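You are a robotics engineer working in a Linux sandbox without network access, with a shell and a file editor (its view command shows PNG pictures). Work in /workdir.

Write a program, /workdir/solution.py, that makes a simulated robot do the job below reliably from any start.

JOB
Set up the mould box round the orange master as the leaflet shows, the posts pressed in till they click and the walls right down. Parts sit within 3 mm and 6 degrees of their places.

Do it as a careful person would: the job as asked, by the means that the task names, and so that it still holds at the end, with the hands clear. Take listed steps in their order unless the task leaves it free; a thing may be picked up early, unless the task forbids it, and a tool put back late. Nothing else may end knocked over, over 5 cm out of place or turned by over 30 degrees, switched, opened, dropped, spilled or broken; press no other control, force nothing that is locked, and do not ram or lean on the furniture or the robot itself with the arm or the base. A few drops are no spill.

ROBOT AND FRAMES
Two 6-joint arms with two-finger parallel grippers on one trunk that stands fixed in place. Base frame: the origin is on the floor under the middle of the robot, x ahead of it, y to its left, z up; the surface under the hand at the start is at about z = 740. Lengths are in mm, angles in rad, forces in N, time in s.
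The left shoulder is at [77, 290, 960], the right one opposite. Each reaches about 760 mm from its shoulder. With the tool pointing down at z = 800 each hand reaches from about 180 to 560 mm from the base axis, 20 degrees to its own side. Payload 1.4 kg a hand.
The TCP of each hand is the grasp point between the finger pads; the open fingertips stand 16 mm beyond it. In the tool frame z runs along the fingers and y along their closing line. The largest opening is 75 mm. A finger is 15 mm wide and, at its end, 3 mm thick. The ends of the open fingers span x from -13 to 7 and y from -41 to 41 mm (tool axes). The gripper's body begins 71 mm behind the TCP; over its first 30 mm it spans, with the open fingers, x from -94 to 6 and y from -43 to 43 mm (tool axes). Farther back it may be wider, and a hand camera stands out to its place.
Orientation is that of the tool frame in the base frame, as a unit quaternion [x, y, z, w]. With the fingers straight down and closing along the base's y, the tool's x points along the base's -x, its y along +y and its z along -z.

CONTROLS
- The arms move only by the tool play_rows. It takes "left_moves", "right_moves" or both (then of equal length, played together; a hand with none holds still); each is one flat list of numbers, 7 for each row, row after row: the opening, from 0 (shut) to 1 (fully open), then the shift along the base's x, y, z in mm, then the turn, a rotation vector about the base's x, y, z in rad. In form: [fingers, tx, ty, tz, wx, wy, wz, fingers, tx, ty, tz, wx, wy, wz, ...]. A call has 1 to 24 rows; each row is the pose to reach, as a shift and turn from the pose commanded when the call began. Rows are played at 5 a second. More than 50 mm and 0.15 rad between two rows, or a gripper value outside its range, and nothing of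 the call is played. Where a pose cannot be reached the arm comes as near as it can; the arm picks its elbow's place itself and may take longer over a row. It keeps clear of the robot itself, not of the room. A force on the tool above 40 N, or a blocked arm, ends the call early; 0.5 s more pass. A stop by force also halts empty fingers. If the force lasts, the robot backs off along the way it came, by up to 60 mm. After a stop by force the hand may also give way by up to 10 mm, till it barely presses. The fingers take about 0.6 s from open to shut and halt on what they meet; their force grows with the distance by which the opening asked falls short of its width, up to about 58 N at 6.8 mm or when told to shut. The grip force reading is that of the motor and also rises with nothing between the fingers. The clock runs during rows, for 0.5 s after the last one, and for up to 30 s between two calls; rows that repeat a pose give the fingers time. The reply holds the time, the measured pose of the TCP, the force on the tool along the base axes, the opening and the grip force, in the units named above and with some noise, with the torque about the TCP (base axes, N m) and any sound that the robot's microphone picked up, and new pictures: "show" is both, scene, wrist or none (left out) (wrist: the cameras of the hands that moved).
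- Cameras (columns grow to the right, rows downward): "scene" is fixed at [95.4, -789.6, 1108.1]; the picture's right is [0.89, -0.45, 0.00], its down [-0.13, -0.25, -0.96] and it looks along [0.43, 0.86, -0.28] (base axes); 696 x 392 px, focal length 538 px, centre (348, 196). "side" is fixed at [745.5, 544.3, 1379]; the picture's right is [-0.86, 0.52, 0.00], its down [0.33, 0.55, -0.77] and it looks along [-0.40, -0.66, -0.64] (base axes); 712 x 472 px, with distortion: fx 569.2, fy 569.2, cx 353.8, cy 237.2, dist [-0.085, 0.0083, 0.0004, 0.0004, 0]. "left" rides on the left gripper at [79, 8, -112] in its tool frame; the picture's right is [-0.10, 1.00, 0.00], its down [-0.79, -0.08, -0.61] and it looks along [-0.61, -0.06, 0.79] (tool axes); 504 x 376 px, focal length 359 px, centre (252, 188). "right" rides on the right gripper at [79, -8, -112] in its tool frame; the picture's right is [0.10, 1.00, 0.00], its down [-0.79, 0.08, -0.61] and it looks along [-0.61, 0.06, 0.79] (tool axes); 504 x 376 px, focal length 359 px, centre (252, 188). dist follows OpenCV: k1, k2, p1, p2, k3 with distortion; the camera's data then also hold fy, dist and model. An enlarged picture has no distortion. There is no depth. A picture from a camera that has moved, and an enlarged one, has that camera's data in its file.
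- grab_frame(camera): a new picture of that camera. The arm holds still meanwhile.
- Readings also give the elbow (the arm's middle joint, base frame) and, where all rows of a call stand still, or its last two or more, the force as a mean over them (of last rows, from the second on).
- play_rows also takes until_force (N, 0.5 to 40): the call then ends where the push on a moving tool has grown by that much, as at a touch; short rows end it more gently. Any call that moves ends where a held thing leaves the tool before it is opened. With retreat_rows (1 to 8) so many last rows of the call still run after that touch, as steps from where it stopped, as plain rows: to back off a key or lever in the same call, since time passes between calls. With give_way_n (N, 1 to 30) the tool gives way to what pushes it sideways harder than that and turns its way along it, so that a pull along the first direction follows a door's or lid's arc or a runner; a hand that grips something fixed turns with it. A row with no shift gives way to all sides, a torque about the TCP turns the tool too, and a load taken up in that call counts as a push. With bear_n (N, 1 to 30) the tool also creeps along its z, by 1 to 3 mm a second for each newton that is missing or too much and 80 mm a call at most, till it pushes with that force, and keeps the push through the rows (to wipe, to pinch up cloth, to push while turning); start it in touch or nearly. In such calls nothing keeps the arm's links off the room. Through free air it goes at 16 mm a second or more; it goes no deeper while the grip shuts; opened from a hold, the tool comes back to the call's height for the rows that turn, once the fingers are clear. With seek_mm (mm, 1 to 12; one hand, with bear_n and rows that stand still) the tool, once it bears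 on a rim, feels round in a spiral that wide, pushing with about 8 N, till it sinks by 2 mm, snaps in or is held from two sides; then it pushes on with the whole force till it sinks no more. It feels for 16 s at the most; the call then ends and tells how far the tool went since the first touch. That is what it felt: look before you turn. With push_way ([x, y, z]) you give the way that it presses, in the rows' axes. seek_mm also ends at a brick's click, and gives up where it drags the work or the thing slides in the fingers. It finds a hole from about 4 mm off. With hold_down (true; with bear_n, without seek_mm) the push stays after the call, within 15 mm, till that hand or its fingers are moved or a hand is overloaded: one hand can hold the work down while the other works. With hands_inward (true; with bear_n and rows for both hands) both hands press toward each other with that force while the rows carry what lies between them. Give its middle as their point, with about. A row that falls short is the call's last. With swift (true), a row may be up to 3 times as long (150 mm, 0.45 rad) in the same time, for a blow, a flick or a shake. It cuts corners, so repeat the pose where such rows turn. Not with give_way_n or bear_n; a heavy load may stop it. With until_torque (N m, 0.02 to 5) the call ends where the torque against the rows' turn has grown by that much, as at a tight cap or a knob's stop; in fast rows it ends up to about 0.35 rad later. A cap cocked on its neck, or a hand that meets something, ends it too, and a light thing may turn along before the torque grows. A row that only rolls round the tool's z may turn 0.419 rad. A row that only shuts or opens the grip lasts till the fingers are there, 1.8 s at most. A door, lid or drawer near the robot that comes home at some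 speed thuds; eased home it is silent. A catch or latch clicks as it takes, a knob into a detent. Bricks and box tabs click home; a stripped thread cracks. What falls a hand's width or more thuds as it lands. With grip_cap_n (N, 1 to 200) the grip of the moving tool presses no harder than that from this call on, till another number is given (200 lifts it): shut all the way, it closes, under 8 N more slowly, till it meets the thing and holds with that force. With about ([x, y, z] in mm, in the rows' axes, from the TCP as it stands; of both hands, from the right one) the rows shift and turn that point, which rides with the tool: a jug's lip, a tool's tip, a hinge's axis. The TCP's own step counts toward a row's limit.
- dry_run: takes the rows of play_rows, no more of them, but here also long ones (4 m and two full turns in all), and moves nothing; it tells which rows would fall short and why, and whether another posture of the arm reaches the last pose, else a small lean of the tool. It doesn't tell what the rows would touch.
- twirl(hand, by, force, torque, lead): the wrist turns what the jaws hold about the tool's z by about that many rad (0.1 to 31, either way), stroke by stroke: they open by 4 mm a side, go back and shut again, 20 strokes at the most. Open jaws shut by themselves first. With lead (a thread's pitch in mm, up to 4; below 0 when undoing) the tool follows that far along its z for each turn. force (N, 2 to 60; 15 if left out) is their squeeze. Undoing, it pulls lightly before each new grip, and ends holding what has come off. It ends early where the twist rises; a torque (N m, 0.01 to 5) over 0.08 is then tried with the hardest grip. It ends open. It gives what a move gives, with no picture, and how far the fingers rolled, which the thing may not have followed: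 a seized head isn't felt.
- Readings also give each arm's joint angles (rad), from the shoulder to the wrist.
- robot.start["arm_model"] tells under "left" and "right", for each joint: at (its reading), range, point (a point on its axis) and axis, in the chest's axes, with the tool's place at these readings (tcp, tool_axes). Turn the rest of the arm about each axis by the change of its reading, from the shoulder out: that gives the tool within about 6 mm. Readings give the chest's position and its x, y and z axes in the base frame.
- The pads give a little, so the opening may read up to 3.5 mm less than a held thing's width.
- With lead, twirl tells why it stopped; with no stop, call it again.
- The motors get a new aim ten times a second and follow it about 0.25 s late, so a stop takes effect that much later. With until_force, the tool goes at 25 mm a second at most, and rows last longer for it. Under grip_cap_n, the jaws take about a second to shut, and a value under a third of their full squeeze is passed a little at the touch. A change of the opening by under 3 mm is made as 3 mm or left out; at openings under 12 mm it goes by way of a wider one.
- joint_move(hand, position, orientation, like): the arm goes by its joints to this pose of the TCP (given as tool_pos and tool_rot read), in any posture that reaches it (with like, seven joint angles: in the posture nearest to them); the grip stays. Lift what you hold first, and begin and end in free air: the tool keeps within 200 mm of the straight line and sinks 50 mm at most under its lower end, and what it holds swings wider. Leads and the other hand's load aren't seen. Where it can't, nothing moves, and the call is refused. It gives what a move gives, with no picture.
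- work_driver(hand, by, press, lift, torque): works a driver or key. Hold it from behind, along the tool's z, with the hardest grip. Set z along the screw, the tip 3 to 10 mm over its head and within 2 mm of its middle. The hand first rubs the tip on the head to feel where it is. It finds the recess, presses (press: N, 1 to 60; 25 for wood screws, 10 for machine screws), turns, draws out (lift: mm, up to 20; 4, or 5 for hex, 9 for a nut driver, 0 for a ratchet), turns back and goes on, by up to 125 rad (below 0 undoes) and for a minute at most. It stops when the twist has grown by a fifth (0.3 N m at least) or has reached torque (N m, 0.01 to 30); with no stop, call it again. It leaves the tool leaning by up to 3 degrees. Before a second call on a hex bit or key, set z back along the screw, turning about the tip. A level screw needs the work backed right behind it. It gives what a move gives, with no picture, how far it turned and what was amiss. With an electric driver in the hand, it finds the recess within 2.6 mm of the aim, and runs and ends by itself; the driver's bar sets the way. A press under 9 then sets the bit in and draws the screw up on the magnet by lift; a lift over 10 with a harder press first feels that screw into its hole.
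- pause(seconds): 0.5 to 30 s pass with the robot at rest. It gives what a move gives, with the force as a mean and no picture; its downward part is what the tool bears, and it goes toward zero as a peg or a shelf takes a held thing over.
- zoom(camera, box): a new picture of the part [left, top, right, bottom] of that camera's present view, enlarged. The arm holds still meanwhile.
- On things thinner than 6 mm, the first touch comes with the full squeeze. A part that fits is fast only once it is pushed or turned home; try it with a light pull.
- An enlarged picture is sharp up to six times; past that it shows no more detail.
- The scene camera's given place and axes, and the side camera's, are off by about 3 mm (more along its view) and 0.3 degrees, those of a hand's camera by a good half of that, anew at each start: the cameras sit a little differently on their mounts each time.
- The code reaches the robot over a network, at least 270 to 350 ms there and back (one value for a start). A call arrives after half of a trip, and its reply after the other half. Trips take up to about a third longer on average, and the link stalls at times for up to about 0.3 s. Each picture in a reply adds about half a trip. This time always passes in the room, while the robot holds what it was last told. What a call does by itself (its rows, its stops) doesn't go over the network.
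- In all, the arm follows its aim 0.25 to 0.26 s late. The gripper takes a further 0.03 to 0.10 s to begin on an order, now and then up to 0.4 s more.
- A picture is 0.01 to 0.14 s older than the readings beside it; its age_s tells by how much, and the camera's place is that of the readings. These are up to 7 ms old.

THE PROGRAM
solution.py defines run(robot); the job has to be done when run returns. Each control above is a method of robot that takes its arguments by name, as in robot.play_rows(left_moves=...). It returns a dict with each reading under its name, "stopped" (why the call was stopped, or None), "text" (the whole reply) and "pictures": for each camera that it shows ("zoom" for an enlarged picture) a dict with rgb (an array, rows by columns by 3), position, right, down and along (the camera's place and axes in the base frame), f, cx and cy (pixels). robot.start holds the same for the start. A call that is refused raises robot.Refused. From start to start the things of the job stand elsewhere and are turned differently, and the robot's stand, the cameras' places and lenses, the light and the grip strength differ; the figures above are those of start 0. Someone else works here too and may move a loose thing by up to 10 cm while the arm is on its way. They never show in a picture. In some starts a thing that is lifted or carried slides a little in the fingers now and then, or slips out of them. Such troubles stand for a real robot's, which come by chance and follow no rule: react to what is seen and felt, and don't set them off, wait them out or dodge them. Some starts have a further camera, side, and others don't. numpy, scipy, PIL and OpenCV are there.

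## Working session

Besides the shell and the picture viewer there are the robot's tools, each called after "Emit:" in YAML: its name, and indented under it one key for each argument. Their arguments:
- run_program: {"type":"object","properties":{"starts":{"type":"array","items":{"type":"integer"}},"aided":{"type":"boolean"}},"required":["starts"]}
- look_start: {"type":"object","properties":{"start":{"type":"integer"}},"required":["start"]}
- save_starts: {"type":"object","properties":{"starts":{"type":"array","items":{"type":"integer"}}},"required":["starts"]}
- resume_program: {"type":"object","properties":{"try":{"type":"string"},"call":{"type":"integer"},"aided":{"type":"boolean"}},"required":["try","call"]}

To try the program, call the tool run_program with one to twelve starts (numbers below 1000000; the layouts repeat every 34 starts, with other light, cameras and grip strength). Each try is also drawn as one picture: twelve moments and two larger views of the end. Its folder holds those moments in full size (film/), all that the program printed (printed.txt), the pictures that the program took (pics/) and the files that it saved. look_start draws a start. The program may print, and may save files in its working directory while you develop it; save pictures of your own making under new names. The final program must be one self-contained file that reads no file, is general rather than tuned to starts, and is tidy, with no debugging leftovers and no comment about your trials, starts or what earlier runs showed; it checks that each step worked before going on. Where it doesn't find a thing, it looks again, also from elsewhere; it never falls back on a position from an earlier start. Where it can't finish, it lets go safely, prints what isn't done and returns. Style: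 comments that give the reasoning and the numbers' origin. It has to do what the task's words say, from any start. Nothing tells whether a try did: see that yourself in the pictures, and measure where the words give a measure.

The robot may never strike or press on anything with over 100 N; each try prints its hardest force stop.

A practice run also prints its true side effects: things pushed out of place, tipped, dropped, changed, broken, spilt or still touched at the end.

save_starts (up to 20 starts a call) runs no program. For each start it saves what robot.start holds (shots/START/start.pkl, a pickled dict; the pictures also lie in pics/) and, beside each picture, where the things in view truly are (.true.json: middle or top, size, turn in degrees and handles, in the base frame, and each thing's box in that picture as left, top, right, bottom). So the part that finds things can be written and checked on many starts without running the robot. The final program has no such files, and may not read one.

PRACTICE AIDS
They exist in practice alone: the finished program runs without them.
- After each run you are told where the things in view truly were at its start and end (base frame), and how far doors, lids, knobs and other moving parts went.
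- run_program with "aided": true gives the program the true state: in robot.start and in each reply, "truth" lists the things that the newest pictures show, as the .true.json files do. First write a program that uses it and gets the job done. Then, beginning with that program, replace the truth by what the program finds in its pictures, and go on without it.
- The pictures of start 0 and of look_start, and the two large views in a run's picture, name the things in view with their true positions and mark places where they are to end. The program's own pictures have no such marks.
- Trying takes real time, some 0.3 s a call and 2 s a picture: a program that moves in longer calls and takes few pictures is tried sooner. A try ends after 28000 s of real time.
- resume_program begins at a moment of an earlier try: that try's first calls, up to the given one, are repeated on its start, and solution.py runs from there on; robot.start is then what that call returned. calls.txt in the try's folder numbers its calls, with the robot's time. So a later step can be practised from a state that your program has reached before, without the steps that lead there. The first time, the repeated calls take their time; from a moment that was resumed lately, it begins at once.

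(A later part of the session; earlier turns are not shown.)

```bash
cd /workdir && cat src/e_plan.py src/f_arm.py
```

```text
# ---------------------------------------------------------------- where the hand fits

ROOM = 10.0         # more room than this makes no difference
PLAYS = (9, 4)      # gap between each open finger and the part: as wanted, and in a tight spot


def clearance(tools, width, things, extra=None):
    """For each tool pose the least room (mm) between the hand, with `extra` points, and things or furniture."""
    points, keep_off = hand_points(int(width))
    if extra is not None:
        points, keep_off = np.vstack([points, extra]), np.r_[keep_off, np.full(len(extra), 4.0)]
    top = max([TABLE] + [apply(thing.T, thing.kind.corners)[:, 2].max() for thing in things]) + ROOM
    room = np.full(len(tools), ROOM)
    for first in range(0, len(tools), 200):
        some = tools[first:first + 200]
        world = (points @ some[:, :3, :3].transpose(0, 2, 1) + some[:, None, :3, 3]).astype(np.float32)
        x, z = world[:, :, 0], world[:, :, 2]
        platform = np.maximum(x - 175, z - 905)       # the robot's own, which ends at x 160, z 890
        least = (np.minimum(z - TABLE, platform) - keep_off).min(1)
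        which, point = np.nonzero((z < top) & (least > -ROOM)[:, None])
        low = world[which, point]
        for thing in things:
            reach = np.linalg.norm(thing.kind.corners - thing.kind.middle, axis=1).max() + ROOM
            near = ((low - thing.middle.astype(np.float32)) ** 2).sum(1) < reach ** 2
            if near.any():
                distance = thing.kind.bulk.distance(apply(inv(thing.T), low[near]))
                np.minimum.at(least, which[near], distance - keep_off[point[near]])
        room[first:first + 200] = np.minimum(least, ROOM)
    return room


def tool_costs(arm, tools, width, things, rise, sight=None):
    """How awkward each tool pose is (inf: impossible), and the opening to use.

    The tool must be able to rise straight by `rise`, and from up there its camera should show the points in `sight`.
    """
    raised = tools.copy()
    raised[:, 2, 3] += rise
    q, margin = arm.solve(tools)
    margin = np.minimum(margin, arm.solve(raised)[1])
    # Past 60 degrees the wrist's yaw nears the posture where pitch and roll are one axis.
    able = np.flatnonzero((margin > 0.03) & (tools[:, 2, 2] < -0.4) & (np.abs(q[:, 4] - np.pi / 2) < 1.1))
    costs, openings = np.full(len(tools), np.inf), np.zeros(len(tools))
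    for play, extra in zip(PLAYS, (0, 1)):
        opening = min(width + 2 * play, 75)
        room = clearance(tools[able], opening, things)
        cost = np.where(room > 1, extra + 4 / np.maximum(room, 1) + 0.12 / np.minimum(margin[able], 0.5), np.inf)
        better = cost < costs[able]
        costs[able[better]], openings[able[better]] = cost[better], opening
        able = able[room < ROOM / 2]
    if sight is not None:
        costs += 0.15 / (arm.sees(raised, sight) + 0.01)
    return costs, openings


def grip_costs(arm, kind, poses, things, rise, wanted=None, sight=None):
    """For each of the part's poses and each way to hold it: the cost, tool pose and opening of its best like turn."""
    tools = np.asarray(poses)[:, None, None] @ kind.turns[None, None] @ kind.holds[None, :, None]
    costs, openings = np.full(tools.shape[:3], np.inf), np.zeros(tools.shape[:3])
    for width in np.unique(kind.widths):
        some = (kind.widths == width) & (True if wanted is None else wanted)
        if some.any():
            found = tool_costs(arm, tools[:, some].reshape(-1, 4, 4), width, things, rise, sight)
            costs[:, some], openings[:, some] = (a.reshape(len(tools), -1, len(kind.turns)) for a in found)
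    i, j = np.indices(costs.shape[:2])
    best = costs.argmin(2)
    return costs[i, j, best], tools[i, j, best], openings[i, j, best]


# ---------------------------------------------------------------- what to move next

LIFT = 16.0         # straight up by this much, a part is free of its holder
HOVER = 7.0         # the gap at which a part is lined up over its lead-in: two of the joints' jerks
AWKWARD = 8.0       # from this cost on, a move is weighed against laying the part down and taking it anew


class Move:
    """One arm takes a thing by one of its holds and sets it down at a pose: a place on the plate, or on the table."""

    def __init__(self, cost, arm, thing, hold_index, pick, goal, place=None):
        self.cost, self.arm, self.thing, self.goal, self.place = cost, arm, thing, goal, place
        self.hold, self.settled = thing.kind.holds[[hold_index, thing.kind.settled[hold_index]]]
        self.width = thing.kind.widths[thing.kind.settled[hold_index]]
        _, self.tool, self.opening = (a[0, hold_index] for a in pick)


def pick_costs(arm, kind, poses, things, wanted=None):
    costs, tools, openings = grip_costs(arm, kind, poses, things, LIFT, wanted)
    return costs + kind.costs, tools, openings


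def landmarks(plate):
    """Points all over the plate's top: the more of them a picture holds, the better it tells the plate's place."""
    return apply(plate.T, [(x, y, PLATE_TOP) for x in range(-80, 81, 20) for y in range(-66, 67, 22)])


def put_costs(arm, kind, poses, things, wanted, plate=None):
    """For each pose, on the plate if that is given, and each hold by which the thing was taken: the cost of setting it there."""
    rise, sight = (kind.entry + HOVER, landmarks(plate)) if plate else (LIFT, None)
    return grip_costs(arm, kind, poses, things, rise, np.isin(np.arange(len(wanted)), kind.settled[wanted]), sight)[0][:, kind.settled]


def free_spots(things, size):
    """Points of the table that both arms' cameras have covered and where a thing of this radius has room, roomiest first."""
    spots = np.array([(x, y, TABLE + 8) for x in range(250, 600, 35) for y in range(-260, 430, 35)])
    room = np.min([thing.kind.bulk.distance(apply(inv(thing.T), spots)) for thing in things], 0) - size
    order = np.argsort(-np.minimum(room, 45) + 0.02 * np.hypot(spots[:, 0] - 420, spots[:, 1]))
    return spots[order[room[order] > 14]] * [1, 1, 0]


def direct_moves(arms, things, part, plate, places):
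    """The cheapest move of a part to each of the places that it can be brought to."""
    kind, others, moves = part.kind, [thing for thing in things if thing is not part], []
    for arm in arms:
        pick = pick_costs(arm, kind, [part.T], others)
        costs = pick[0] + put_costs(arm, kind, plate.T @ places, others, np.isfinite(pick[0][0]), plate)
        moves += [Move(row.min(), arm, part, row.argmin(), pick, plate.T @ place, place)
                  for row, place in zip(costs, places) if np.isfinite(row.min())]
    return moves


def detour(arms, things, part, plate, places):
    """The cheapest move that lays a part down where it can be taken anew and brought to one of the places, or None."""
    kind, others, best = part.kind, [thing for thing in things if thing is not part], None
    picks = [pick_costs(arm, kind, [part.T], others) for arm in arms]
    every = np.ones(len(kind.holds), bool)
    ends = [put_costs(arm, kind, plate.T @ places, others, every, plate).min(0) + np.where(kind.settled == np.arange(len(every)), 0, np.inf)
            for arm in arms]
    rest = next(T for T in kind.rests if apply(T, kind.corners)[:, 2].min() < TABLE + 1.5)
    yaws = [0] if kind.round else np.arange(0, 360 if rest[2, 2] < 0.5 else 180, 20)
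    for tried, spot in enumerate(free_spots(others, np.hypot(*apply(rest, kind.corners)[:, :2].T).max())):
        if best is not None and tried > 30:
            break
        poses = np.array([pose(rot_z(yaw * DEG), spot) @ rest for yaw in yaws])
        onward = np.min([(pick_costs(arm, kind, poses, others, np.isfinite(end))[0] + end).min(1) for arm, end in zip(arms, ends)], 0)
        poses, onward = poses[np.isfinite(onward)], onward[np.isfinite(onward)]
        for arm, pick in zip(arms, picks):
            if len(poses) and np.isfinite(pick[0]).any():
                costs = pick[0] + put_costs(arm, kind, poses, others, np.isfinite(pick[0][0])) + onward[:, None]
                i, j = np.unravel_index(costs.argmin(), costs.shape)
                if costs[i, j] < (best.cost if best else np.inf):
                    best = Move(costs[i, j], arm, part, j, pick, poses[i])
    return best


def cheapest_move(arms, things, parts, plate, places):
    """The cheapest move of one of these like parts to, or toward, one of the places; or None."""
    best = min((move for part in parts for move in direct_moves(arms, things, part, plate, places)),
               key=lambda move: move.cost, default=None)
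    if (best is None or best.cost > AWKWARD) and parts[0].kind not in (WHITE, BLUE):
        for part in parts:
            move = detour(arms, things, part, plate, places)
            if move and move.cost + 2 < (best.cost if best else np.inf):
                return move
    return best


def next_move(arms, things, parts, plate, places):
    """The move to make next for one of these like parts, or None."""
    kind, places = parts[0].kind, np.array(places)
    standing = [part for part in parts if not part.lying]
    square, hardness = kind.settled == np.arange(len(kind.holds)), []
    for i, place in enumerate(places):
        filled = [thing for thing in things if thing not in parts] + [Thing(kind, plate.T @ T) for T in np.delete(places, i, 0)]
        hardness.append(min((put_costs(arm, kind, [plate.T @ place], filled, square, plate) + kind.costs).min() for arm in arms))
    # The place that would be hardest to get at once the others are filled goes first.
    for i in np.argsort(hardness)[::-1] if standing else []:
        move = cheapest_move(arms, things, standing, plate, places[i:i + 1])
        if move:
            return move
    # A lying post is first stood loosely in whichever socket suits a slanting hand, and taken on from there.
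    return cheapest_move(arms, things, parts, plate, places)


# ---------------------------------------------------------------- moving an arm

class Trouble(Exception):
    """A move didn't go as planned; the job looks again and makes a new plan."""


class Arm:
    """One arm. Its commands are kept as joint angles, since friction and give are the joints' own."""
    # Measured on the robot. A sliding joint stops LAG short of its aim, give or take SCATTER.
    LAG = np.array([0.26, 0.78, 0.45, 0.36, 0.36, 0.32]) * DEG
    SCATTER = np.array([0.12, 0.25, 0.3, 0.2, 0.15, 0.15]) * DEG
    STIFFNESS = np.array([75, 75, 75, 11, 11, 11]) * 1000.0        # N mm per rad that the aim lies off
    GAINS = np.array([-0.55, 0, -0.5, -0.9, -0.2, 0]) * DEG     # play and sag, see Kinematics.errors

    def __init__(self, robot, side):
        self.robot, self.side = robot, side
        self.motors = Kinematics(robot.start, side)                 # as the robot reckons
        self.true = Kinematics(robot.start, side, self.GAINS)       # with the errors that the pictures show
        self.solve = self.true.inverse
        self.held, self.in_hand, self.snapped = None, None, False
        self.read(robot.start)
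        self.aim, self.aim_known, self.opening = self.q, False, 75.0
        self.lens = View(robot.start["pictures"][side])
        read_tool = pose(Rotation.from_quat(robot.start[side + "_tool_rot"]).as_matrix(), robot.start[side + "_tool_pos"])
        self.given_mount = self.mount = inv(read_tool) @ self.lens.pose

    def read(self, reply):
        self.q = np.array(reply[self.side + "_joint angles"])[Kinematics.USED]
        self.width = reply[self.side + "_gripper_width"]
        self.snapped |= "snap" in reply.get("text", "")

    @property
    def tool(self):
        return self.true.forward(self.q)

    @property
    def part(self):
        return self.tool @ self.in_hand

    def play(self, aims, **options):
        """Plays joint aims, one a row; steps over the limit for a row are split."""
        rows = []
        low = self.motors.low.copy()
        low[2] = Kinematics.LEAST_BEND - np.arctan2(*Kinematics.FORE) + np.pi / 2 - 0.03
        aims = np.clip(aims, low + 0.005, self.motors.high - 0.005)
        for a, b in zip([self.aim, *aims], aims):
            shift, turn = gap(self.motors.forward(a), self.motors.forward(b))
            n = 1 + int(max(np.linalg.norm(shift) / 46, np.linalg.norm(turn) / 0.14))
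            rows += list(np.linspace(a, b, n + 1)[1:])
        for first in range(0, len(rows), 24):
            start, some = self.motors.forward(self.aim), rows[first:first + 24]
            moves = [float(v) for T in self.motors.chain(some)[0] for v in np.r_[self.opening / 75, np.r_[gap(start, T)]]]
            reply = self.robot.play_rows(**{self.side + "_moves": moves}, **options)
            self.read(reply)
            if reply["stopped"]:
                # The robot has set its own aim near where the arm stands.
                self.aim, self.aim_known = self.q, False
                raise Trouble("the %s arm stopped: %s" % (self.side, reply["stopped"]))
            self.aim = some[-1]

    def take_aim(self):
        """In free air: rows are relative to the robot's aim, which only joint_move sets outright."""
        T = self.motors.forward(self.aim)
        try:
            self.read(self.robot.joint_move(hand=self.side, position=T[:3, 3].tolist(),
                                            orientation=Rotation.from_matrix(T[:3, :3]).as_quat().tolist(),
                                            like=np.insert(self.aim, 2, 0).tolist()))
            self.aim_known = True
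        except self.robot.Refused:
            pass

    def leaning(self, point, force):
        """How far the aims must lie beyond the joints for a point of the hand to push with this force."""
        return self.true.jacobian(self.q, point)[:3].T @ force / self.STIFFNESS

    def follow(self, path, step=40.0, lean=np.zeros(6)):
        """Goes along joint angles (n, 6) at about `step` mm a row, each aim led by its joint's lag."""
        path = np.vstack([self.q, path])
        tools = self.true.chain(path)[0]
        turns = np.linalg.norm(np.diff(path, axis=0), axis=1)
        way = np.r_[0, np.cumsum(np.maximum(np.linalg.norm(np.diff(tools[:, :3, 3], axis=0), axis=1), 300 * turns) + 1e-6)]
        n = int(np.ceil(way[-1] / step)) + 2
        speed = np.minimum(np.minimum(np.arange(n) + 1, n - np.arange(n)), 3.0)
        stops = np.r_[0, np.cumsum(speed)] * way[-1] / speed.sum()
        rows = np.stack([np.interp(stops, way, joint) for joint in path.T], 1)
        aims, lead, turned = [], np.zeros(6), rows[0]
        for row in rows[1:]:
            # A joint that has hardly anywhere to go is left sticking where it is.
            going = np.abs(row - turned) > 0.15 * DEG
            lead, turned = np.where(going, np.sign(row - turned) * self.LAG, lead), np.where(going, row, turned)
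            aims.append(row + lead + lean)
        self.play(aims + aims[-1:] * 2)         # the arm needs 0.9 s to come to rest

    def line(self, start, end):
        """Joint angles along the straight way between two tool poses."""
        return self.solve([between(start, end, s) for s in np.linspace(0, 1, 9)[1:]])[0]

    def straight(self, goal, step=20.0, **options):
        self.follow(self.line(self.tool, goal), step, **options)

    def rise(self, height, step=20.0):
        self.straight(shifted(self.tool, height * UP), step)

    def lowest(self, tools):
        """How high the hand and what it holds are at their lowest, over the table or the robot's platform."""
        points = np.vstack(hand_solids(self.opening) + ([apply(self.in_hand, self.held.kind.corners)] if self.held else []))
        world = points @ tools[:, :3, :3].transpose(0, 2, 1) + tools[:, None, :3, 3]
        return (world[:, :, 2] - 70 * np.clip((195 - world[:, :, 0]) / 20, 0, 1)).min(1)

    def lifted(self, q, height):
        """The same postures, raised as far as needed to clear a height; at full reach they come inward."""
        tools = self.true.chain(q)[0]
        for _ in range(3):
            tools[:, 2, 3] += np.maximum(height - self.lowest(self.true.chain(q)[0]), 0)
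            q = self.solve(tools)[0]
        return q

    def travel(self, goal, height):
        """Up to a height that clears the things, across by the joints, and down to the goal."""
        if not self.aim_known:
            self.straight(self.true.forward(self.lifted(self.q, height)))
            self.take_aim()
        across = self.lifted(np.linspace(*self.lifted(np.vstack([self.q, self.solve(goal)[0]]), height), 25), height)
        first, last = self.true.chain(across[[0, -1]])[0]
        self.follow(np.vstack([self.line(self.tool, first), across, self.line(last, goal)]))
        self.aim_known &= np.abs(self.aim - self.q).max() < 2.5 * DEG

    def nudge(self, errors, held_still=()):
        """One small move that makes errors(q) least; a joint that moves lands a little off, so few are moved."""
        now = errors(self.q)
        slopes = np.stack([(errors(self.q + 1e-3 * e) - now) / 1e-3 for e in np.eye(6)], 1)
        best, least = np.zeros(6), np.inf
        for moved in np.array(list(product((False, True), repeat=6))[1:]):
            if not moved[list(held_still)].any():
                A = slopes[:, moved]
                turn = np.linalg.solve(A.T @ A + np.eye(moved.sum()) / (6 * DEG) ** 2, -A.T @ now)
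                cost = ((now + A @ turn) ** 2).sum() + ((A * self.SCATTER[moved]) ** 2).sum()
                if cost < least:
                    best, least = np.zeros(6), cost
                    best[moved] = turn
        aim = self.q + best + np.sign(best) * self.LAG
        # A joint that stuck though it was asked the same way before is asked a little harder.
        stuck = np.sign(best) * (self.aim - aim) > -0.1 * DEG
        self.play([np.where(stuck & (best != 0), self.aim + np.sign(best) * 0.15 * DEG, aim)] * 3)

    def settle(self, errors, tries):
        """Nudges till no error is over 1; tells whether that was reached."""
        for _ in range(tries):
            if np.abs(errors(self.q)).max() < 1:
                return True
            self.robot.note("nudge", errors(self.q))  #DEV
            self.nudge(errors)
        return np.abs(errors(self.q)).max() < 1

    def sunk(self, q, point, depth):
        """The joint angles at which the shoulder alone has lowered a point (tool axes) by `depth`."""
        rate = self.true.jacobian(q, apply(self.true.forward(q), point))[2, 1]
        return q - np.eye(6)[1] * depth / rate

    def sink(self, point, depth):
        """Lowers by the shoulder alone: the other joints stick, so the way is an arc that is known exactly."""
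        goal = self.aim.copy()
        goal[1] = self.sunk(self.q, point, depth)[1] + self.LAG[1]
        self.play([*np.linspace(self.aim, goal, 6)[1:], goal, goal])

    def relax(self):
        """Takes the aim back to where the arm stands, so that it won't jump when the fingers open."""
        self.play([*np.linspace(self.aim, self.q, 4)[1:], self.q])

    def grip(self, opening, **options):
        self.opening = opening
        self.play([self.aim], **options)

    def facing(self, height, target, distance, turn=0.0, slant=0.0, roll=0.0):
        """Tool pose that shows the target clear of the fingers, with the hand above a height (None if there is none).

        It looks `turn` degrees aside from the shoulder's line, from at least that distance and `slant` off the vertical.
        """
        ray = unit(self.mount[:3, :3] @ [0, -0.24, 1])        # the middle of the picture's upper half
        azimuth = np.arctan2(*(target - self.true.origin)[1::-1]) + turn * DEG
        for steep, back in sorted(product(np.arange(slant, 70, 5), range(0, 200, 20)), key=lambda way: way[0] + way[1] / 5):
            R = rot_z(azimuth) @ rot([0, np.arcsin(-ray[0]) - steep * DEG, 0]) @ np.diag([-1.0, 1, -1]) @ rot(roll * DEG * ray)
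            T = pose(R, target - R @ (self.mount[:3, 3] + (distance + back) * ray))
            if self.solve(T)[1][0] > 0.05 and self.lowest(T[None])[0] > height:
                return T
        return None

    def sees(self, tools, points):
        """For each tool pose the share of the points that lie in the camera's picture."""
        cameras = tools @ self.mount
        local = (points - cameras[:, None, :3, 3]) @ cameras[:, :3, :3]
        return self.lens.inside(self.lens.pixels(local), 8).mean(1)

    def view(self, picture):
        """The picture, with the camera where it truly is."""
        view = View(picture)
        view.q = self.motors.inverse(view.pose @ inv(self.given_mount))[0][0]
        view.tool = self.true.forward(view.q)
        view.pose = view.tool @ self.mount
        view.covers = [(hand_shape(round(self.width + 1)), view.tool, 0.0 if self.held else 1.5)]
        return view

    def picture(self):
        return self.view(self.robot.grab_frame(camera=self.side)["pictures"][self.side])

    def zoom(self, points, most=4.0):
        """An enlarged picture that holds the points, as far as the camera sees them."""
        self.lens.pose, size = self.tool @ self.mount, self.lens.size
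        pixels = np.clip(self.lens.project(points), 0, size)
        share = np.clip(((np.ptp(pixels, axis=0) + 24) / size).max(), 1 / most, 1)
        if share > 0.85:
            return self.picture()
        corner = np.clip((pixels.min(0) + pixels.max(0) - share * size) / 2, 0, (1 - share) * size)
        box = [int(v) for v in (*corner, *(corner + share * size))]
        return self.view(self.robot.zoom(camera=self.side, box=box)["pictures"]["zoom"])

    def find_mount(self, view):
        """The open fingers show how far the camera sits from its given place. Tells whether they did."""
        view.covers = []
        T, support = fit(view, finger_edges(), view.tool, (2, 2, 2, 0.15, 0.15, 0.15), 5, axes=view.tool[:3, :3])
        if support > 0.6:
            self.mount = pose(None, -(inv(view.tool) @ T)[:3, 3]) @ self.mount
        return support > 0.6
```

```bash
cd /workdir && cat src/g_scene.py src/h_job.py
```

```text
# ---------------------------------------------------------------- knowing where things are

COUNTS = {kind: len(places) for kind, places in STEPS}
# Places to look at, each a hand's picture apart: a first round, and a second one between them.
FIRST_LOOKS = [(x, y) for y, xs in ((130, (330, 490, 650)), (350, (650, 490, 330)), (-50, (330, 490, 650)), (-250, (650, 490, 330))) for x in xs]
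SECOND_LOOKS = [(x, y) for y in (460, 240, 40, -150, -350) for x in (260, 410, 570, 720)]


def flipped(kind, T):
    """A lying post looks much the same end for end."""
    return nudged(T @ pose(None, kind.middle), np.zeros(3), np.pi * UP) @ pose(None, -kind.middle)


def levelled(kind, T):
    """The pose with its tilt taken out, if it is near one of the kind's ways to rest."""
    ups = [rest[2, :3] @ turn[:3, :3] for rest in kind.rests for turn in kind.turns]
    up = T[:3, :3] @ max(ups, key=lambda up: up @ T[2, :3])
    if up[2] < np.cos(8 * DEG):
        return T
    return nudged(T @ pose(None, kind.middle), np.zeros(3), np.cross(up, UP)) @ pose(None, -kind.middle)


class Scene:
    """The arms' cameras, and what they have shown of the things on the table."""

    def __init__(self, robot):
        self.robot = robot
        self.arms = [Arm(robot, "left"), Arm(robot, "right")]
        self.things, self.plate, self.working = [], None, None

    def others(self, *some):
        return [thing for thing in self.things if thing not in some]

    def built(self):
        return [thing for thing in self.things if thing.place is not None]

    def height(self):
        """A height at which the hand clears everything; a post in its holder is the tallest loose thing."""
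        resting = self.others(*[arm.held for arm in self.arms])
        return max([TABLE + 76] + [apply(thing.T, thing.kind.corners)[:, 2].max() for thing in resting]) + 28

    def park(self, arm):
        """Beside the robot and high up, out of the other arm's way."""
        side = np.sign(arm.true.origin[1])
        arm.travel(pose(rot_z(0.5 * side) @ np.diag([-1.0, 1, -1]), [290, 440 * side, 960]), self.height())

    def travel(self, arm, goal):
        if self.working is not arm:
            self.park(next(other for other in self.arms if other is not arm))
            self.working = arm
        arm.travel(goal, self.height())

    def turn_to(self, arm, target, *how):
        """Brings the arm's camera to bear on a point; tells whether the arm can do so."""
        goal = arm.facing(self.height() - 20, np.asarray(target, float), *how)
        if goal is not None:
            if not arm.held:
                arm.opening = 75.0
            self.travel(arm, goal)
        return goal is not None

    def nearer_arm(self, point):
        return min(self.arms, key=lambda arm: np.linalg.norm(arm.true.origin[:2] - point[:2]) - 120 * (arm is self.working))

    def covers(self, view, *but):
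        """What may hide something in this view; the margins allow for the doubt about its place."""
        return [(thing.kind.shape, thing.T, 1.0) for thing in self.others(*but)
                if view.inside(view.project(thing.middle), -view.f / 3)]

    def set_plate(self, T):
        self.plate.T = T
        for thing in self.built():
            thing.T = T @ thing.place

    # ------------------------------------------------------------ the arms' own errors

    def spot_plate(self, view, centre, radius):
        """The plate's pose in a wide picture whose camera may be some degrees off, or None."""
        fits = [fit(view, PLATE.shape, T, (20, 20, 12, 3, 3, 4), reach)
                for score, T in search(view, PLATE, centre, radius, 5.0, 3) if score > 0.3 for reach in (16, 8)]
        T, support = max(fits, key=lambda found: found[1], default=(None, 0))
        self.robot.note("spot", support, T)  #DEV
        return T if support > 0.45 else None

    def calibrate(self):
        """Sees the plate from seven postures of each arm and finds the joints' errors that make them agree."""
        for arm in self.arms:
            if not arm.find_mount(arm.view(self.robot.start["pictures"][arm.side])):
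                arm.grip(75.0)
                arm.find_mount(arm.picture())
        for _ in range(3):
            sightings, T = [], None
            for x, y in sorted(FIRST_LOOKS + SECOND_LOOKS + [(450, 0)], key=lambda at: np.hypot(at[0] - 450, at[1]))[:12]:
                arm = self.nearer_arm(np.array([x, y + 1]))
                if T is None and self.turn_to(arm, [x, y, TABLE], 400, 0, 15):
                    T = self.spot_plate(arm.picture(), np.array([x, y]), 220)
            if T is None:
                continue
            for arm in self.arms:
                for how in ((290, 0, 25, 0), (250, 35, 35, 15), (250, -35, 35, -15), (260, 0, 52, 0),
                            (250, 0, 15, 60), (250, 0, 15, -60), (330, 0, 35, 0)):
                    if self.turn_to(arm, [*T[:2, 3], TABLE + PLATE_TOP], *how):
                        view = arm.picture()
                        seen = self.spot_plate(view, T[:2, 3], 140)
                        if seen is not None:
                            sightings.append((arm, view.q, inv(view.pose) @ seen))
                            self.agree(sightings)
                            T = arm.true.forward(view.q) @ arm.mount @ sightings[-1][2]
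            if all(sum(arm is s[0] for s in sightings) >= 4 for arm in self.arms):
                T, misses = self.agree(sightings)
                print("cal", len(sightings), misses.round(1), [(a.true.offsets / DEG).round(1) for a in self.arms])  #DEV
                # The joints' play leaves about 1 mm; far more means that the plate was moved meanwhile.
                if np.sort(misses)[-2] < 4:
                    self.plate = Thing(PLATE, T)
                    self.things.append(self.plate)
                    return
        raise Trouble("the base plate wasn't found")

    def agree(self, sightings):
        """Sets the joints' offsets; gives the plate's pose and how far (mm) each sighting misses it."""
        def seen():
            return [arm.true.forward(q) @ arm.mount @ T for arm, q, T in sightings]

        def plate(x):
            return pose(rot_z(x[14] * DEG), [x[12], x[13], TABLE])

        def misses(x):
            for arm, offsets in zip(self.arms, x[:12].reshape(2, 6)):
                arm.true.set_offsets(offsets * DEG)
            # A turn counts as it would at 300 mm; the plate looks the same turned by half a turn.
            gaps = [np.r_[gap(plate(x), T @ PLATE.turns[int(T[:3, 0] @ plate(x)[:3, 0] < 0)])] for T in seen()]
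            return np.r_[(gaps * np.array([1, 1, 1, 300, 300, 300])).ravel(), x[:12] / np.tile([0.8, 0.6, 0.7, 2, 2, 2.5], 2)]

        last = seen()[-1]
        first = np.r_[np.zeros(12), last[:2, 3], np.arctan2(last[1, 0], last[0, 0]) / DEG]
        x = least_squares(misses, first, loss="soft_l1", max_nfev=40).x
        return plate(x), np.sqrt((misses(x)[:-12].reshape(-1, 6) ** 2).mean(1))

    # ------------------------------------------------------------ the parts

    def examine(self, arm, kind, T, but=()):
        """Fits a thing that may lie at T in an enlarged picture: its pose, and how well the edges bear it out."""
        view = arm.zoom(apply(T, kind.corners))
        covers = self.covers(view, *but)
        starts = [T, flipped(kind, T)] if kind is POST and abs(T[2, 2]) < 0.5 else [T]
        fits = [fit(view, kind.shape, start, (5, 5, 2.5, 1.5, 1.5, 4), reach, covers) for start in starts for reach in (5, 2.5)]
        self.robot.note("examine", arm.side, kind.name, T, fits, view.tool)  #DEV
        T, support = max(fits, key=lambda found: found[1])
        return levelled(kind, T), support

    def taken(self, kind, T, but=()):
        """Whether a known thing is where this one is supposed to be; holders do hold things."""
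        middle = apply(T, kind.middle)
        return any(np.linalg.norm(thing.middle - middle) < 18 if thing.kind is kind else
                   thing.kind.shape.distance(apply(inv(thing.T), middle[None]))[0] < 0 for thing in self.others(*but))

    def missing(self, kind):
        return COUNTS[kind] - sum(thing.kind is kind for thing in self.things)

    def sighted(self, arm, view, kind, centre, radius, but=()):
        """What the arm's present view shows of a kind, besides the known things, as (merit, pose), best first."""
        found = []
        for score, T in search(view, kind, centre, radius, 2.8):
            reach = min(np.linalg.norm(apply(T, kind.middle) - other.true.origin) for other in self.arms)
            if score > 0.4 and reach < 760 and not self.taken(kind, T, but) and len(found) <= COUNTS[kind]:
                T, support = self.examine(arm, kind, T, but)
                self.robot.note("cand", arm.side, kind.name, score, support, T)  #DEV
                found += [(score * support, T)] * bool(support > 0.4)
        return sorted(found, key=lambda entry: -entry[0])

    def confirm(self, arm, kind, T):
        """Looks from another side, where a picture or a shadow no longer fits. Gives the thing's pose, or None."""
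        middle = apply(T, kind.middle)
        for turn in (40, -40, 0):
            if self.turn_to(arm, middle, 240, turn, 25):
                for merit, again in self.sighted(arm, arm.picture(), kind, middle, 16)[:1]:
                    self.robot.note("confirm", kind.name, merit, np.linalg.norm(apply(again, kind.middle) - middle), again)  #DEV
                    if merit > 0.28 and np.linalg.norm(apply(again, kind.middle) - middle) < 10:
                        return again
                if turn < 0:
                    break
        return None

    def survey(self, looks, kinds, thorough=False):
        """Looks at places in turn till no part of these kinds is missing. Gives the views."""
        views = []
        for x, y, turn in looks:
            wanted, arm = [kind for kind in kinds if self.missing(kind)], self.arms[0] if y > 20 else self.arms[1]
            if (wanted or thorough) and self.turn_to(arm, [x, y, TABLE], 340, turn, 5):
                views.append(arm.picture())
                found = [(*entry, kind) for kind in wanted for entry in self.sighted(arm, views[-1], kind, np.array([x, y]), 260)]
                for _, T, kind in sorted(found, key=lambda entry: -entry[0]):
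                    T = self.confirm(arm, kind, T) if self.missing(kind) and not self.taken(kind, T) else None
                    if T is not None and not self.taken(kind, T):
                        self.things.append(Thing(kind, T))
        return views

    def find_all(self):
        """Finds the parts, and then the holders, which only have to be kept clear of."""
        views = self.survey([(x, y, 0) for x, y in FIRST_LOOKS], COUNTS, True)
        views += self.survey([(x, y, 20) for x, y in SECOND_LOOKS], COUNTS)
        # The walls stand in a row in their holder.
        walls = [thing for thing in self.things if thing.kind in (WHITE, BLUE)]
        if walls:
            yaw = np.angle(sum((wall.T[0, 0] + 1j * wall.T[1, 0]) ** 2 for wall in walls)) / 2
            self.things.append(Thing(WALL_HOLDER, pose(rot_z(yaw), [*np.mean([wall.middle for wall in walls], 0)[:2], TABLE])))
        for kind in (POST_HOLDER, FUNNEL_HOLDER):
            found = [entry for view in views for entry in search(view, kind, view.on_level(view.centre, TABLE)[0], 300, 4.0, 3)]
            self.robot.note("holders", kind.name, found)  #DEV
            found = [(sum(score for score, U in found if np.linalg.norm((U - T)[:3, 3]) < 10), T) for _, T in found
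                     if all(kind.bulk.distance(apply(inv(T), [[*thing.middle[:2], TABLE + 10]]))[0] > 0 for thing in self.things if thing.kind is not (POST if kind is POST_HOLDER else FUNNEL))]
            self.things += [Thing(kind, T) for _, T in sorted(found, key=lambda entry: -entry[0])[:1]]


# ---------------------------------------------------------------- the job

def like_turn(kind, T, near):
    """Of the poses that look the same as T, the one nearest to another."""
    if kind.round:
        return nudged(pose(near[:3, :3], T[:3, 3]), np.zeros(3), np.cross(near[:3, 2], T[:3, 2]))
    return max(T @ kind.turns, key=lambda U: (U[:3, :3] * near[:3, :3]).sum())


class Job(Scene):

    def assembly(self):
        shape = Shape()
        shape.join(PLATE.shape, np.eye(4))
        for thing in self.built():
            shape.join(thing.kind.shape, thing.place)
        return shape

    def see_plate(self, arm, view, reach):
        """Fits the plate with what is built on it; tells whether it is about where it was."""
        covers = self.covers(view, self.plate, arm.held, *self.built())
        covers += [(arm.held.kind.shape, view.tool @ arm.in_hand, 2.0)] if arm.held else []
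        shape = self.assembly()
        T, support = max((fit(view, shape, self.plate.T, (reach, reach, 3, 0.7, 0.7, 1.5), r, covers) for r in (reach, reach / 2)),
                         key=lambda found: found[1])
        self.robot.note("plate", arm.side, support, self.plate.T, T, view.tool, [(t.kind.name, t.place) for t in self.built()])  #DEV
        if support > 0.35:
            self.set_plate(T)
        return support > 0.35

    def see_held(self, arm, wide=False):
        """Measures how the part sits between the fingers."""
        kind = arm.held.kind
        view = arm.zoom(apply(arm.part, kind.corners))
        covers = self.covers(view, arm.held)
        starts = [np.eye(4)] + [pose(rot([0, a * DEG, 0]), [x, 0, z]) for x in (-5, 0, 5) for z in (-4, 0, 5) for a in (-8, 0, 8) if wide]
        fits = [fit(view, kind.shape, view.tool @ start @ arm.in_hand, (3, 1, 3, 1.5, 5, 1.5), reach, covers, view.tool[:3, :3])
                for start in starts for reach in ((4, 2) if start is starts[0] else (3,))]
        T, support = max(fits, key=lambda found: found[1])
        self.robot.note("held", arm.side, kind.name, support, arm.in_hand, inv(view.tool) @ T, view.tool)  #DEV
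        if support < 0.45 and not wide:
            return self.see_held(arm, True)
        if support < 0.3:
            raise Trouble("the %s isn't seen in the hand" % kind.name)
        arm.in_hand = inv(view.tool) @ T

    def measure(self, arm, reach=4):
        self.see_held(arm)
        if not self.see_plate(arm, arm.picture(), reach):
            raise Trouble("the plate isn't where it was")

    def look(self, arm, thing, radius):
        for _, T in self.sighted(arm, arm.picture(), thing.kind, thing.middle, radius, [thing])[:1]:
            thing.T = like_turn(thing.kind, T, thing.T)
            return True
        return False

    def land(self, arm, goal):
        def errors(q):
            shift, turn = gap(arm.true.forward(q) @ pose(None, [0, 0, 12]), goal @ pose(None, [0, 0, 12]))
            return np.r_[shift / 2.0, turn / (2.5 * DEG)]
        arm.straight(goal, 12)
        arm.settle(errors, 4)

    def face(self, arm, tool, points, share):
        """Goes above a tool pose if that shows a share of the points; else to where the camera faces them."""
        above = arm.true.forward(arm.lifted(arm.solve(tool)[0], self.height() - 15))
        if arm.sees(above[None], points)[0] >= share:
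            self.travel(arm, above)
        elif not self.turn_to(arm, points.mean(0), 240, 0, 15):
            raise Trouble("the %s arm's camera can't be brought there" % arm.side)

    def come_down(self, arm, goal):
        """Straight down onto a tool pose, by way of the travelling height if the hand isn't above it."""
        shift, turn = gap(arm.tool, goal)
        if np.hypot(*shift[:2]) > 15 or np.linalg.norm(turn) > 10 * DEG:
            self.travel(arm, goal)
        else:
            arm.follow(np.vstack([arm.line(arm.tool, shifted(goal, -min(shift[2] / 2, 0) * UP)),
                                  arm.line(shifted(goal, -min(shift[2] / 2, 0) * UP), goal)]), 15)

    def grasp(self, move):
        arm, thing, kind = move.arm, move.thing, move.thing.kind
        planned, grip = thing.T, inv(thing.T) @ move.tool
        arm.opening = 75.0
        self.face(arm, move.tool, apply(thing.T, kind.corners), 0.9)
        if thing.place is not None:
            if not self.see_plate(arm, arm.picture(), 10):
                raise Trouble("the plate isn't where it was")
        elif not self.look(arm, thing, 22):
            self.things.remove(thing)
            raise Trouble("the %s isn't where it was" % kind.name)
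        shift, turn = gap(planned @ grip, thing.T @ grip)
        self.robot.note("take", arm.side, kind.name, planned, thing.T, grip, move.opening)  #DEV
        if np.linalg.norm(shift) > 12 or np.linalg.norm(turn) > 10 * DEG:
            raise Trouble("the %s has moved" % kind.name)
        arm.opening = move.opening
        self.come_down(arm, shifted(thing.T @ grip, 30 * UP))
        T, support = self.examine(arm, kind, thing.T, [thing])
        self.robot.note("near", "%.2f" % support, gap(thing.T, T)[0])  #DEV
        if support < 0.35:
            raise Trouble("the %s isn't where it was" % kind.name)
        T = like_turn(kind, T, thing.T)
        self.land(arm, T @ grip)
        self.robot.note("landed", gap(arm.tool, T @ grip))  #DEV
        arm.grip(0.0)
        arm.held, arm.in_hand, arm.snapped, thing.place = thing, inv(move.settled), False, None
        self.robot.note("gripped", arm.width, gap(arm.tool, T @ grip))  #DEV
        if not -4 < arm.width - move.width < 2:
            raise Trouble("the %s wasn't gripped" % kind.name)

    def best_turn(self, arm, goal, on_plate):
        """The like turn of a goal for the held part that suits the arm best, and the opening to let go with."""
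        kind = arm.held.kind
        rise, sight = (kind.entry + HOVER, landmarks(self.plate)) if on_plate else (LIFT, None)
        costs, openings = tool_costs(arm, goal @ kind.turns @ inv(arm.in_hand), round(arm.width), self.others(arm.held), rise, sight)
        if np.isinf(costs.min()):
            raise Trouble("the %s can't be set there as it is held" % kind.name)
        return kind.turns[costs.argmin()], openings[costs.argmin()]

    def offset(self, arm, place, q=None):
        """How far the held part's tip and its axes are off its place, in that place's axes (mm, rad)."""
        tip = arm.held.kind.tip
        T = inv(self.plate.T @ place) @ arm.true.forward(arm.q if q is None else q) @ arm.in_hand
        return np.r_[apply(T, tip) - tip, rotvec(T[:3, :3])]

    def tool_at(self, arm, place, height):
        return shifted(self.plate.T @ place, height * UP) @ inv(arm.in_hand)

    def lower(self, arm, place, height, force):
        """Straight toward a height above the place, and on till the part bears down with this force."""
        arm.follow(arm.line(arm.tool, self.tool_at(arm, place, height)), 6, arm.leaning(apply(arm.part, arm.held.kind.tip), -force * UP))
        self.robot.note("press", force, self.offset(arm, place), "")  #DEV

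    def enter(self, arm, place):
        kind = arm.held.kind
        limits = np.array([0.8, 0.8, 4, 1.5 * DEG, 1.5 * DEG, (20 if kind.round else 1.5 if kind is POST else 0.8) * DEG])

        def errors(q):
            height = self.offset(arm, place, q)[2] - kind.entry
            at_entry = self.offset(arm, place, arm.sunk(q, apply(arm.in_hand, kind.tip), height))
            at_entry[2] = height - HOVER
            return at_entry / limits

        for _ in range(5):
            q = arm.solve(self.tool_at(arm, place, kind.entry))[0][0]
            self.come_down(arm, arm.true.forward(arm.sunk(q, apply(arm.in_hand, kind.tip), -HOVER)))
            for _ in range(4):
                self.measure(arm)
                self.robot.note("hover", errors(arm.q))  #DEV
                if np.abs(errors(arm.q)).max() < 1.4:
                    break
                arm.settle(errors, 5)
            arm.sink(apply(arm.in_hand, kind.tip), self.offset(arm, place)[2] - kind.entry + 7)
            self.robot.note("sunk0", self.offset(arm, place))  #DEV
            self.lower(arm, place, max(kind.entry - 10, 0), 2)
            self.measure(arm)
            self.robot.note("sunk", self.offset(arm, place))  #DEV
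            if self.offset(arm, place)[2] < max(kind.entry - 4.5, 1.5):
                return
        raise Trouble("the %s didn't go in" % kind.name)

    def release(self, arm, opening):
        arm.relax()
        thing, arm.held.T, arm.held = arm.held, arm.part, None
        arm.grip(opening)
        arm.straight(arm.true.forward(arm.lifted(arm.q, apply(thing.T, thing.kind.corners)[:, 2].max() + 8)), 12)

    def lay_down(self, arm, goal):
        thing = arm.held
        turn, opening = self.best_turn(arm, goal, False)
        self.travel(arm, shifted(goal @ turn @ inv(arm.in_hand), 20 * UP))
        self.see_held(arm)
        self.land(arm, shifted(goal @ turn @ inv(arm.in_hand), 6 * UP))
        arm.sink(apply(arm.in_hand, thing.kind.middle), 10)
        self.release(arm, opening)
        thing.T = levelled(thing.kind, thing.T)

    def bring(self, arm, place):
        turn, opening = self.best_turn(arm, self.plate.T @ place, True)
        self.face(arm, self.tool_at(arm, place @ turn, arm.held.kind.entry + HOVER), landmarks(self.plate), 0.3)
        self.measure(arm, 10)
        self.enter(arm, place @ turn)
        return place @ turn, opening

    def seat(self, arm, place, opening, for_good):
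        thing, kind = arm.held, arm.held.kind
        for force in (0, 3) if kind is not POST else (12, 16, 20, 24, 28) if for_good else ():
            if not arm.snapped:
                self.lower(arm, place, 0, force)
        arm.relax()
        self.measure(arm, 6)
        self.robot.note("pressed", self.offset(arm, place), arm.snapped)  #DEV
        thing.home = arm.snapped or kind is not POST
        self.release(arm, opening)
        arm.grip(75.0)
        self.see_plate(arm, arm.picture(), 4)
        T, support = self.examine(arm, kind, self.plate.T @ place, [thing])
        self.robot.note("placed", kind.name, support, gap(self.plate.T @ place, T))  #DEV
        thing.place, thing.T = place, self.plate.T @ place

    def todo(self):
        for kind, places in STEPS:
            done = [thing for thing in self.built() if thing.kind is kind and thing.home]
            free = [place for place in places if not any(np.allclose(place[:, 3], thing.place[:, 3]) for thing in done)]
            if free:
                return kind, free
        return None

    def step(self, kind, places):
        if self.missing(kind):
            self.survey([(x, y, 0) for x, y in FIRST_LOOKS], [kind])
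        parts = [thing for thing in self.things if thing.kind is kind and not thing.home]
        parts = [thing for thing in parts if thing.place is not None] or parts
        move = next_move(self.arms, self.things, parts, self.plate, places) if parts else None
        if move is None:
            raise Trouble("no way was found to move a %s" % kind.name)
        self.robot.note("move", kind.name, move.arm.side, move.cost, move.hold, move.place)  #DEV
        arm, lying, old_place = move.arm, move.thing.lying, move.thing.place
        self.grasp(move)
        if old_place is not None and move.place is not None and np.allclose(old_place[:, 3], move.place[:, 3]):
            self.measure(arm)
            return self.seat(arm, inv(self.plate.T) @ like_turn(kind, self.plate.T @ old_place, arm.part), move.opening, True)
        arm.rise(LIFT, 8)
        self.see_held(arm)
        if move.place is None:
            self.lay_down(arm, move.goal)
        else:
            self.seat(arm, *self.bring(arm, move.place), not lying)
```

```bash
cd /workdir && cat src/dev_log.py exp7.py nl.py ov.py; ls runs | tail -20; ls runs/013_start40 | head; ls
```

```text
# ---------------------------------------------------------------- development only
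import pickle, hashlib, time as _time, traceback, signal, threading, os, sys
WALL_LIMIT = globals().get("WALL_LIMIT", 600)
CPU_GAP_LIMIT = 90
def _strip(r):
    out = dict(r)
    out["pictures"] = {c: dict(p, rgb=hashlib.md5(np.ascontiguousarray(p["rgb"]).tobytes()).hexdigest()) for c, p in (r.get("pictures") or {}).items()}
    return out
class Watchdog(BaseException):
    pass
class Logged:
    def __init__(self, robot):
        self.r = robot; self.start = robot.start; self.Refused = robot.Refused
        self.log = [("start", {}, _strip(robot.start))]
        self.notes = []; self.t0 = _time.time(); self.cpu = _time.process_time(); self.wait = {}
    def note(self, *a):
        self.notes.append((len(self.log) - 1,) + a)
    def __getattr__(self, name):
        f = getattr(self.r, name)
        def call(**kw):
            t = _time.time()
            if t - self.t0 > WALL_LIMIT: raise Watchdog("wall limit")
            try:
                r = f(**kw)
            except self.Refused as e:
                self.log.append((name, kw, {"refused": str(e)})); raise
            finally:
                self.cpu = _time.process_time()
            w = self.wait.setdefault(name, [0, 0.0]); w[0] += 1; w[1] = round(w[1] + _time.time() - t, 1)
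            self.log.append((name, kw, _strip(r)))
            return r
        return call
    def save(self):
        pickle.dump({"log": self.log, "notes": self.notes}, open("log.pkl", "wb"))
_run = run
def run(robot):
    global LOG
    L = LOG = Logged(robot)
    t0 = _time.process_time()
    done = threading.Event(); main = threading.main_thread().ident
    def guard():
        while not done.wait(5):
            if _time.process_time() - L.cpu > CPU_GAP_LIMIT or _time.time() - L.t0 > WALL_LIMIT + 90:
                print("WATCHDOG"); traceback.print_stack(sys._current_frames()[main], file=sys.stdout); L.save(); sys.stdout.flush(); os._exit(1)
    threading.Thread(target=guard, daemon=True).start()
    try:
        _run(L)
    except Watchdog as e:
        print("WATCHDOG", e)
    finally:
        done.set(); L.save()
        print("cpu %.0f s, wall %.0f s, %d calls" % (_time.process_time() - t0, _time.time() - L.t0, len(L.log) - 1), L.wait)
WALL_LIMIT = 900
def run(robot):
    np.set_printoptions(precision=2, suppress=True, linewidth=200)
    S = Job(robot); S.calibrate(); S.find_all()
    robot.note("things", [(t.kind.name, t.T) for t in S.things]); print(len(S.things), "things")
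    try:
        for _ in range(20):
            if S.todo() is None: break
            S.step(*S.todo())
    except Trouble as e:
        print("TROUBLE", e, len(robot.log))
    print("built", len(S.built()))
import sys,pickle,numpy as np
from scipy.spatial.transform import Rotation
np.set_printoptions(precision=1,suppress=True,linewidth=220)
def g(A,B): return np.r_[B[:3,3]-A[:3,3],np.degrees(Rotation.from_matrix(B[:3,:3]@A[:3,:3].T).as_rotvec())]
def d6(v): v=np.array(np.r_[v],float); v[3:]=np.degrees(v[3:]); return v
def show(d,lo=0,hi=10**9,only=None,skip=('spot','examine','cand','confirm','holders','things','nudge')):
    D=pickle.load(open(d+'/log.pkl','rb'))
    for n in D['notes']:
        i,k=n[:2]; a=n[2:]
        if not lo<=i<=hi or (k not in only if only else k in skip): continue
        if k=='plate': a=(a[0][0],'%.2f'%a[1],g(a[2],a[3]))
        elif k=='held': a=(a[1],'%.2f'%a[2],g(a[3],a[4]))
        elif k=='take': a=(a[0],a[1],g(a[2],a[3]),a[5])
        elif k=='move': a=(a[0],a[1],'%.1f'%a[2],'tilt %.0f'%np.degrees(np.arccos(-a[3][2,2])),None if a[4] is None else a[4][:2,3])
        elif k in('landed',): a=(d6(a[0]),)
        elif k=='gripped': a=(a[0],d6(a[1]))
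        elif k in('sunk0','sunk','pressed','off'): a=(d6(a[0]),)+a[1:]
        elif k=='press':
            r=D['log'][i][2]; sd='left' if 'left_moves' in D['log'][i][1] else 'right'
            a=(a[0],d6(a[1]),r[sd+'_wrist_force'],[l for l in r['text'].split('\n') if 'heard' in l])
        elif k=='placed': a=(a[0],'%.2f'%a[1],d6(a[2]))
        elif k=='cand': a=(a[1],'%.2f %.2f'%a[2:4],a[4][:3,3])
        elif k=='confirm': a=(a[0],'%.2f %.1f'%a[1:3],a[3][:3,3])
        print(i,k,*a)
    return D
if __name__=='__main__':
    a=sys.argv[1:]; show(a[0],*[int(x) for x in a[1:3]],only=a[3].split(',') if len(a)>3 else None)
# ov.py RUN idx... : overlays of the fits noted at these calls
from data import *
KINDS={k.name:k for k in (PLATE,POST,MASTER,WHITE,BLUE,BRIDGE,FUNNEL)}
def mounts(D):
    st=D['log'][0][2]; out={}
    for s in ('left','right'):
        a=Arm(Fake(st),s); a.find_mount(a.view(st['pictures'][s])); out[s]=a
    return out
def width_at(D,i,side):
    while side+'_gripper_width' not in D['log'][i][2]: i-=1
    return D['log'][i][2][side+'_gripper_width']
def view_at(D,A,i,side,tool):
    p=list(D['log'][i][2]['pictures'].values())[0]; v=View(p); v.tool=tool; v.pose=tool@A[side].mount
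    v.covers=[(hand_shape(round(width_at(D,i,side)+1)),tool,0.)]; return v
def assembly(built):
    sh=Shape(); sh.join(PLATE.shape,np.eye(4))
    for n,P in built: sh.join(KINDS[n].shape,P)
    return sh
def overlay(D,A,i,scale=1.5):
    ns=[n for n in D['notes'] if n[0]==i and n[1] in('held','plate','examine')]
    if not ns:
        p=list(D['log'][i][2]['pictures'].values())[0]; im=cv2.resize(p['rgb'][:,:,::-1],None,fx=scale,fy=scale); s=''
    else:
        n=ns[-1]
        if n[1]=='held':
            v=view_at(D,A,i,n[2],n[7]); im=draw(v,[(KINDS[n[3]].shape,n[7]@n[6],v.covers)],scale); s=n[4]
        elif n[1]=='plate':
            v=view_at(D,A,i,n[2],n[6]); im=draw(v,[(assembly(n[7]),n[5],v.covers)],scale); s=n[3]
        else:
            v=view_at(D,A,i,n[2],n[6]); T,s=max(n[5],key=lambda f:f[1]); im=draw(v,[(KINDS[n[3]].shape,T,v.covers)],scale)
        s='%.2f'%s
    for w,c in((3,(0,0,0)),(1,(0,255,255))): cv2.putText(im,'%d %s'%(i,s),(4,18),0,0.6,c,w)
    return im
if __name__=='__main__':
    ims=[]
    for a in sys.argv[1:]:
        if a.startswith('runs'): D=load_run(a); A=mounts(D)
        else: ims.append(overlay(D,A,int(a),1.3 if len(sys.argv)<9 else 1))
    mont(ims,'pics/m.png',2 if len(ims)<5 else 3)
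010_start50
010_start51
010_start52
010_start53
010_start54
010_start55
010_start56
010_start57
010_start58
011_start53
011_start59
011_start65
012_start40
012_start59
012_start60
012_start65
013_start40
013_start59
013_start60
013_start65
calls.txt
film
film.png
log.pkl
pics
printed.txt
solution.py
__pycache__
build.sh
cal0.pkl
cals.pkl
data.py
dev.py
exp1.py
exp2.py
exp3.py
exp4.py
exp5.py
exp6.py
exp7.py
exp_base.py
feas.py
feas2.py
m1.py
m2.py
m3.py
m4.py
m5.py
m6.py
m7.py
m8.py
maps.py
mont.py
nl.py
ov.py
pics
plate_par.pkl
plate_sg.pkl
q.py
runs
search.pkl
shots
sight.pkl
solution.py
src
start0
t1.py
t10.py
t11.py
t12.py
t13.py
t14.py
t15.py
t16.py
t17.py
t18.py
t19.py
t2.py
t3.py
t4.py
t5.py
t6.py
t7.py
t8.py
t9.py
truth.py
```

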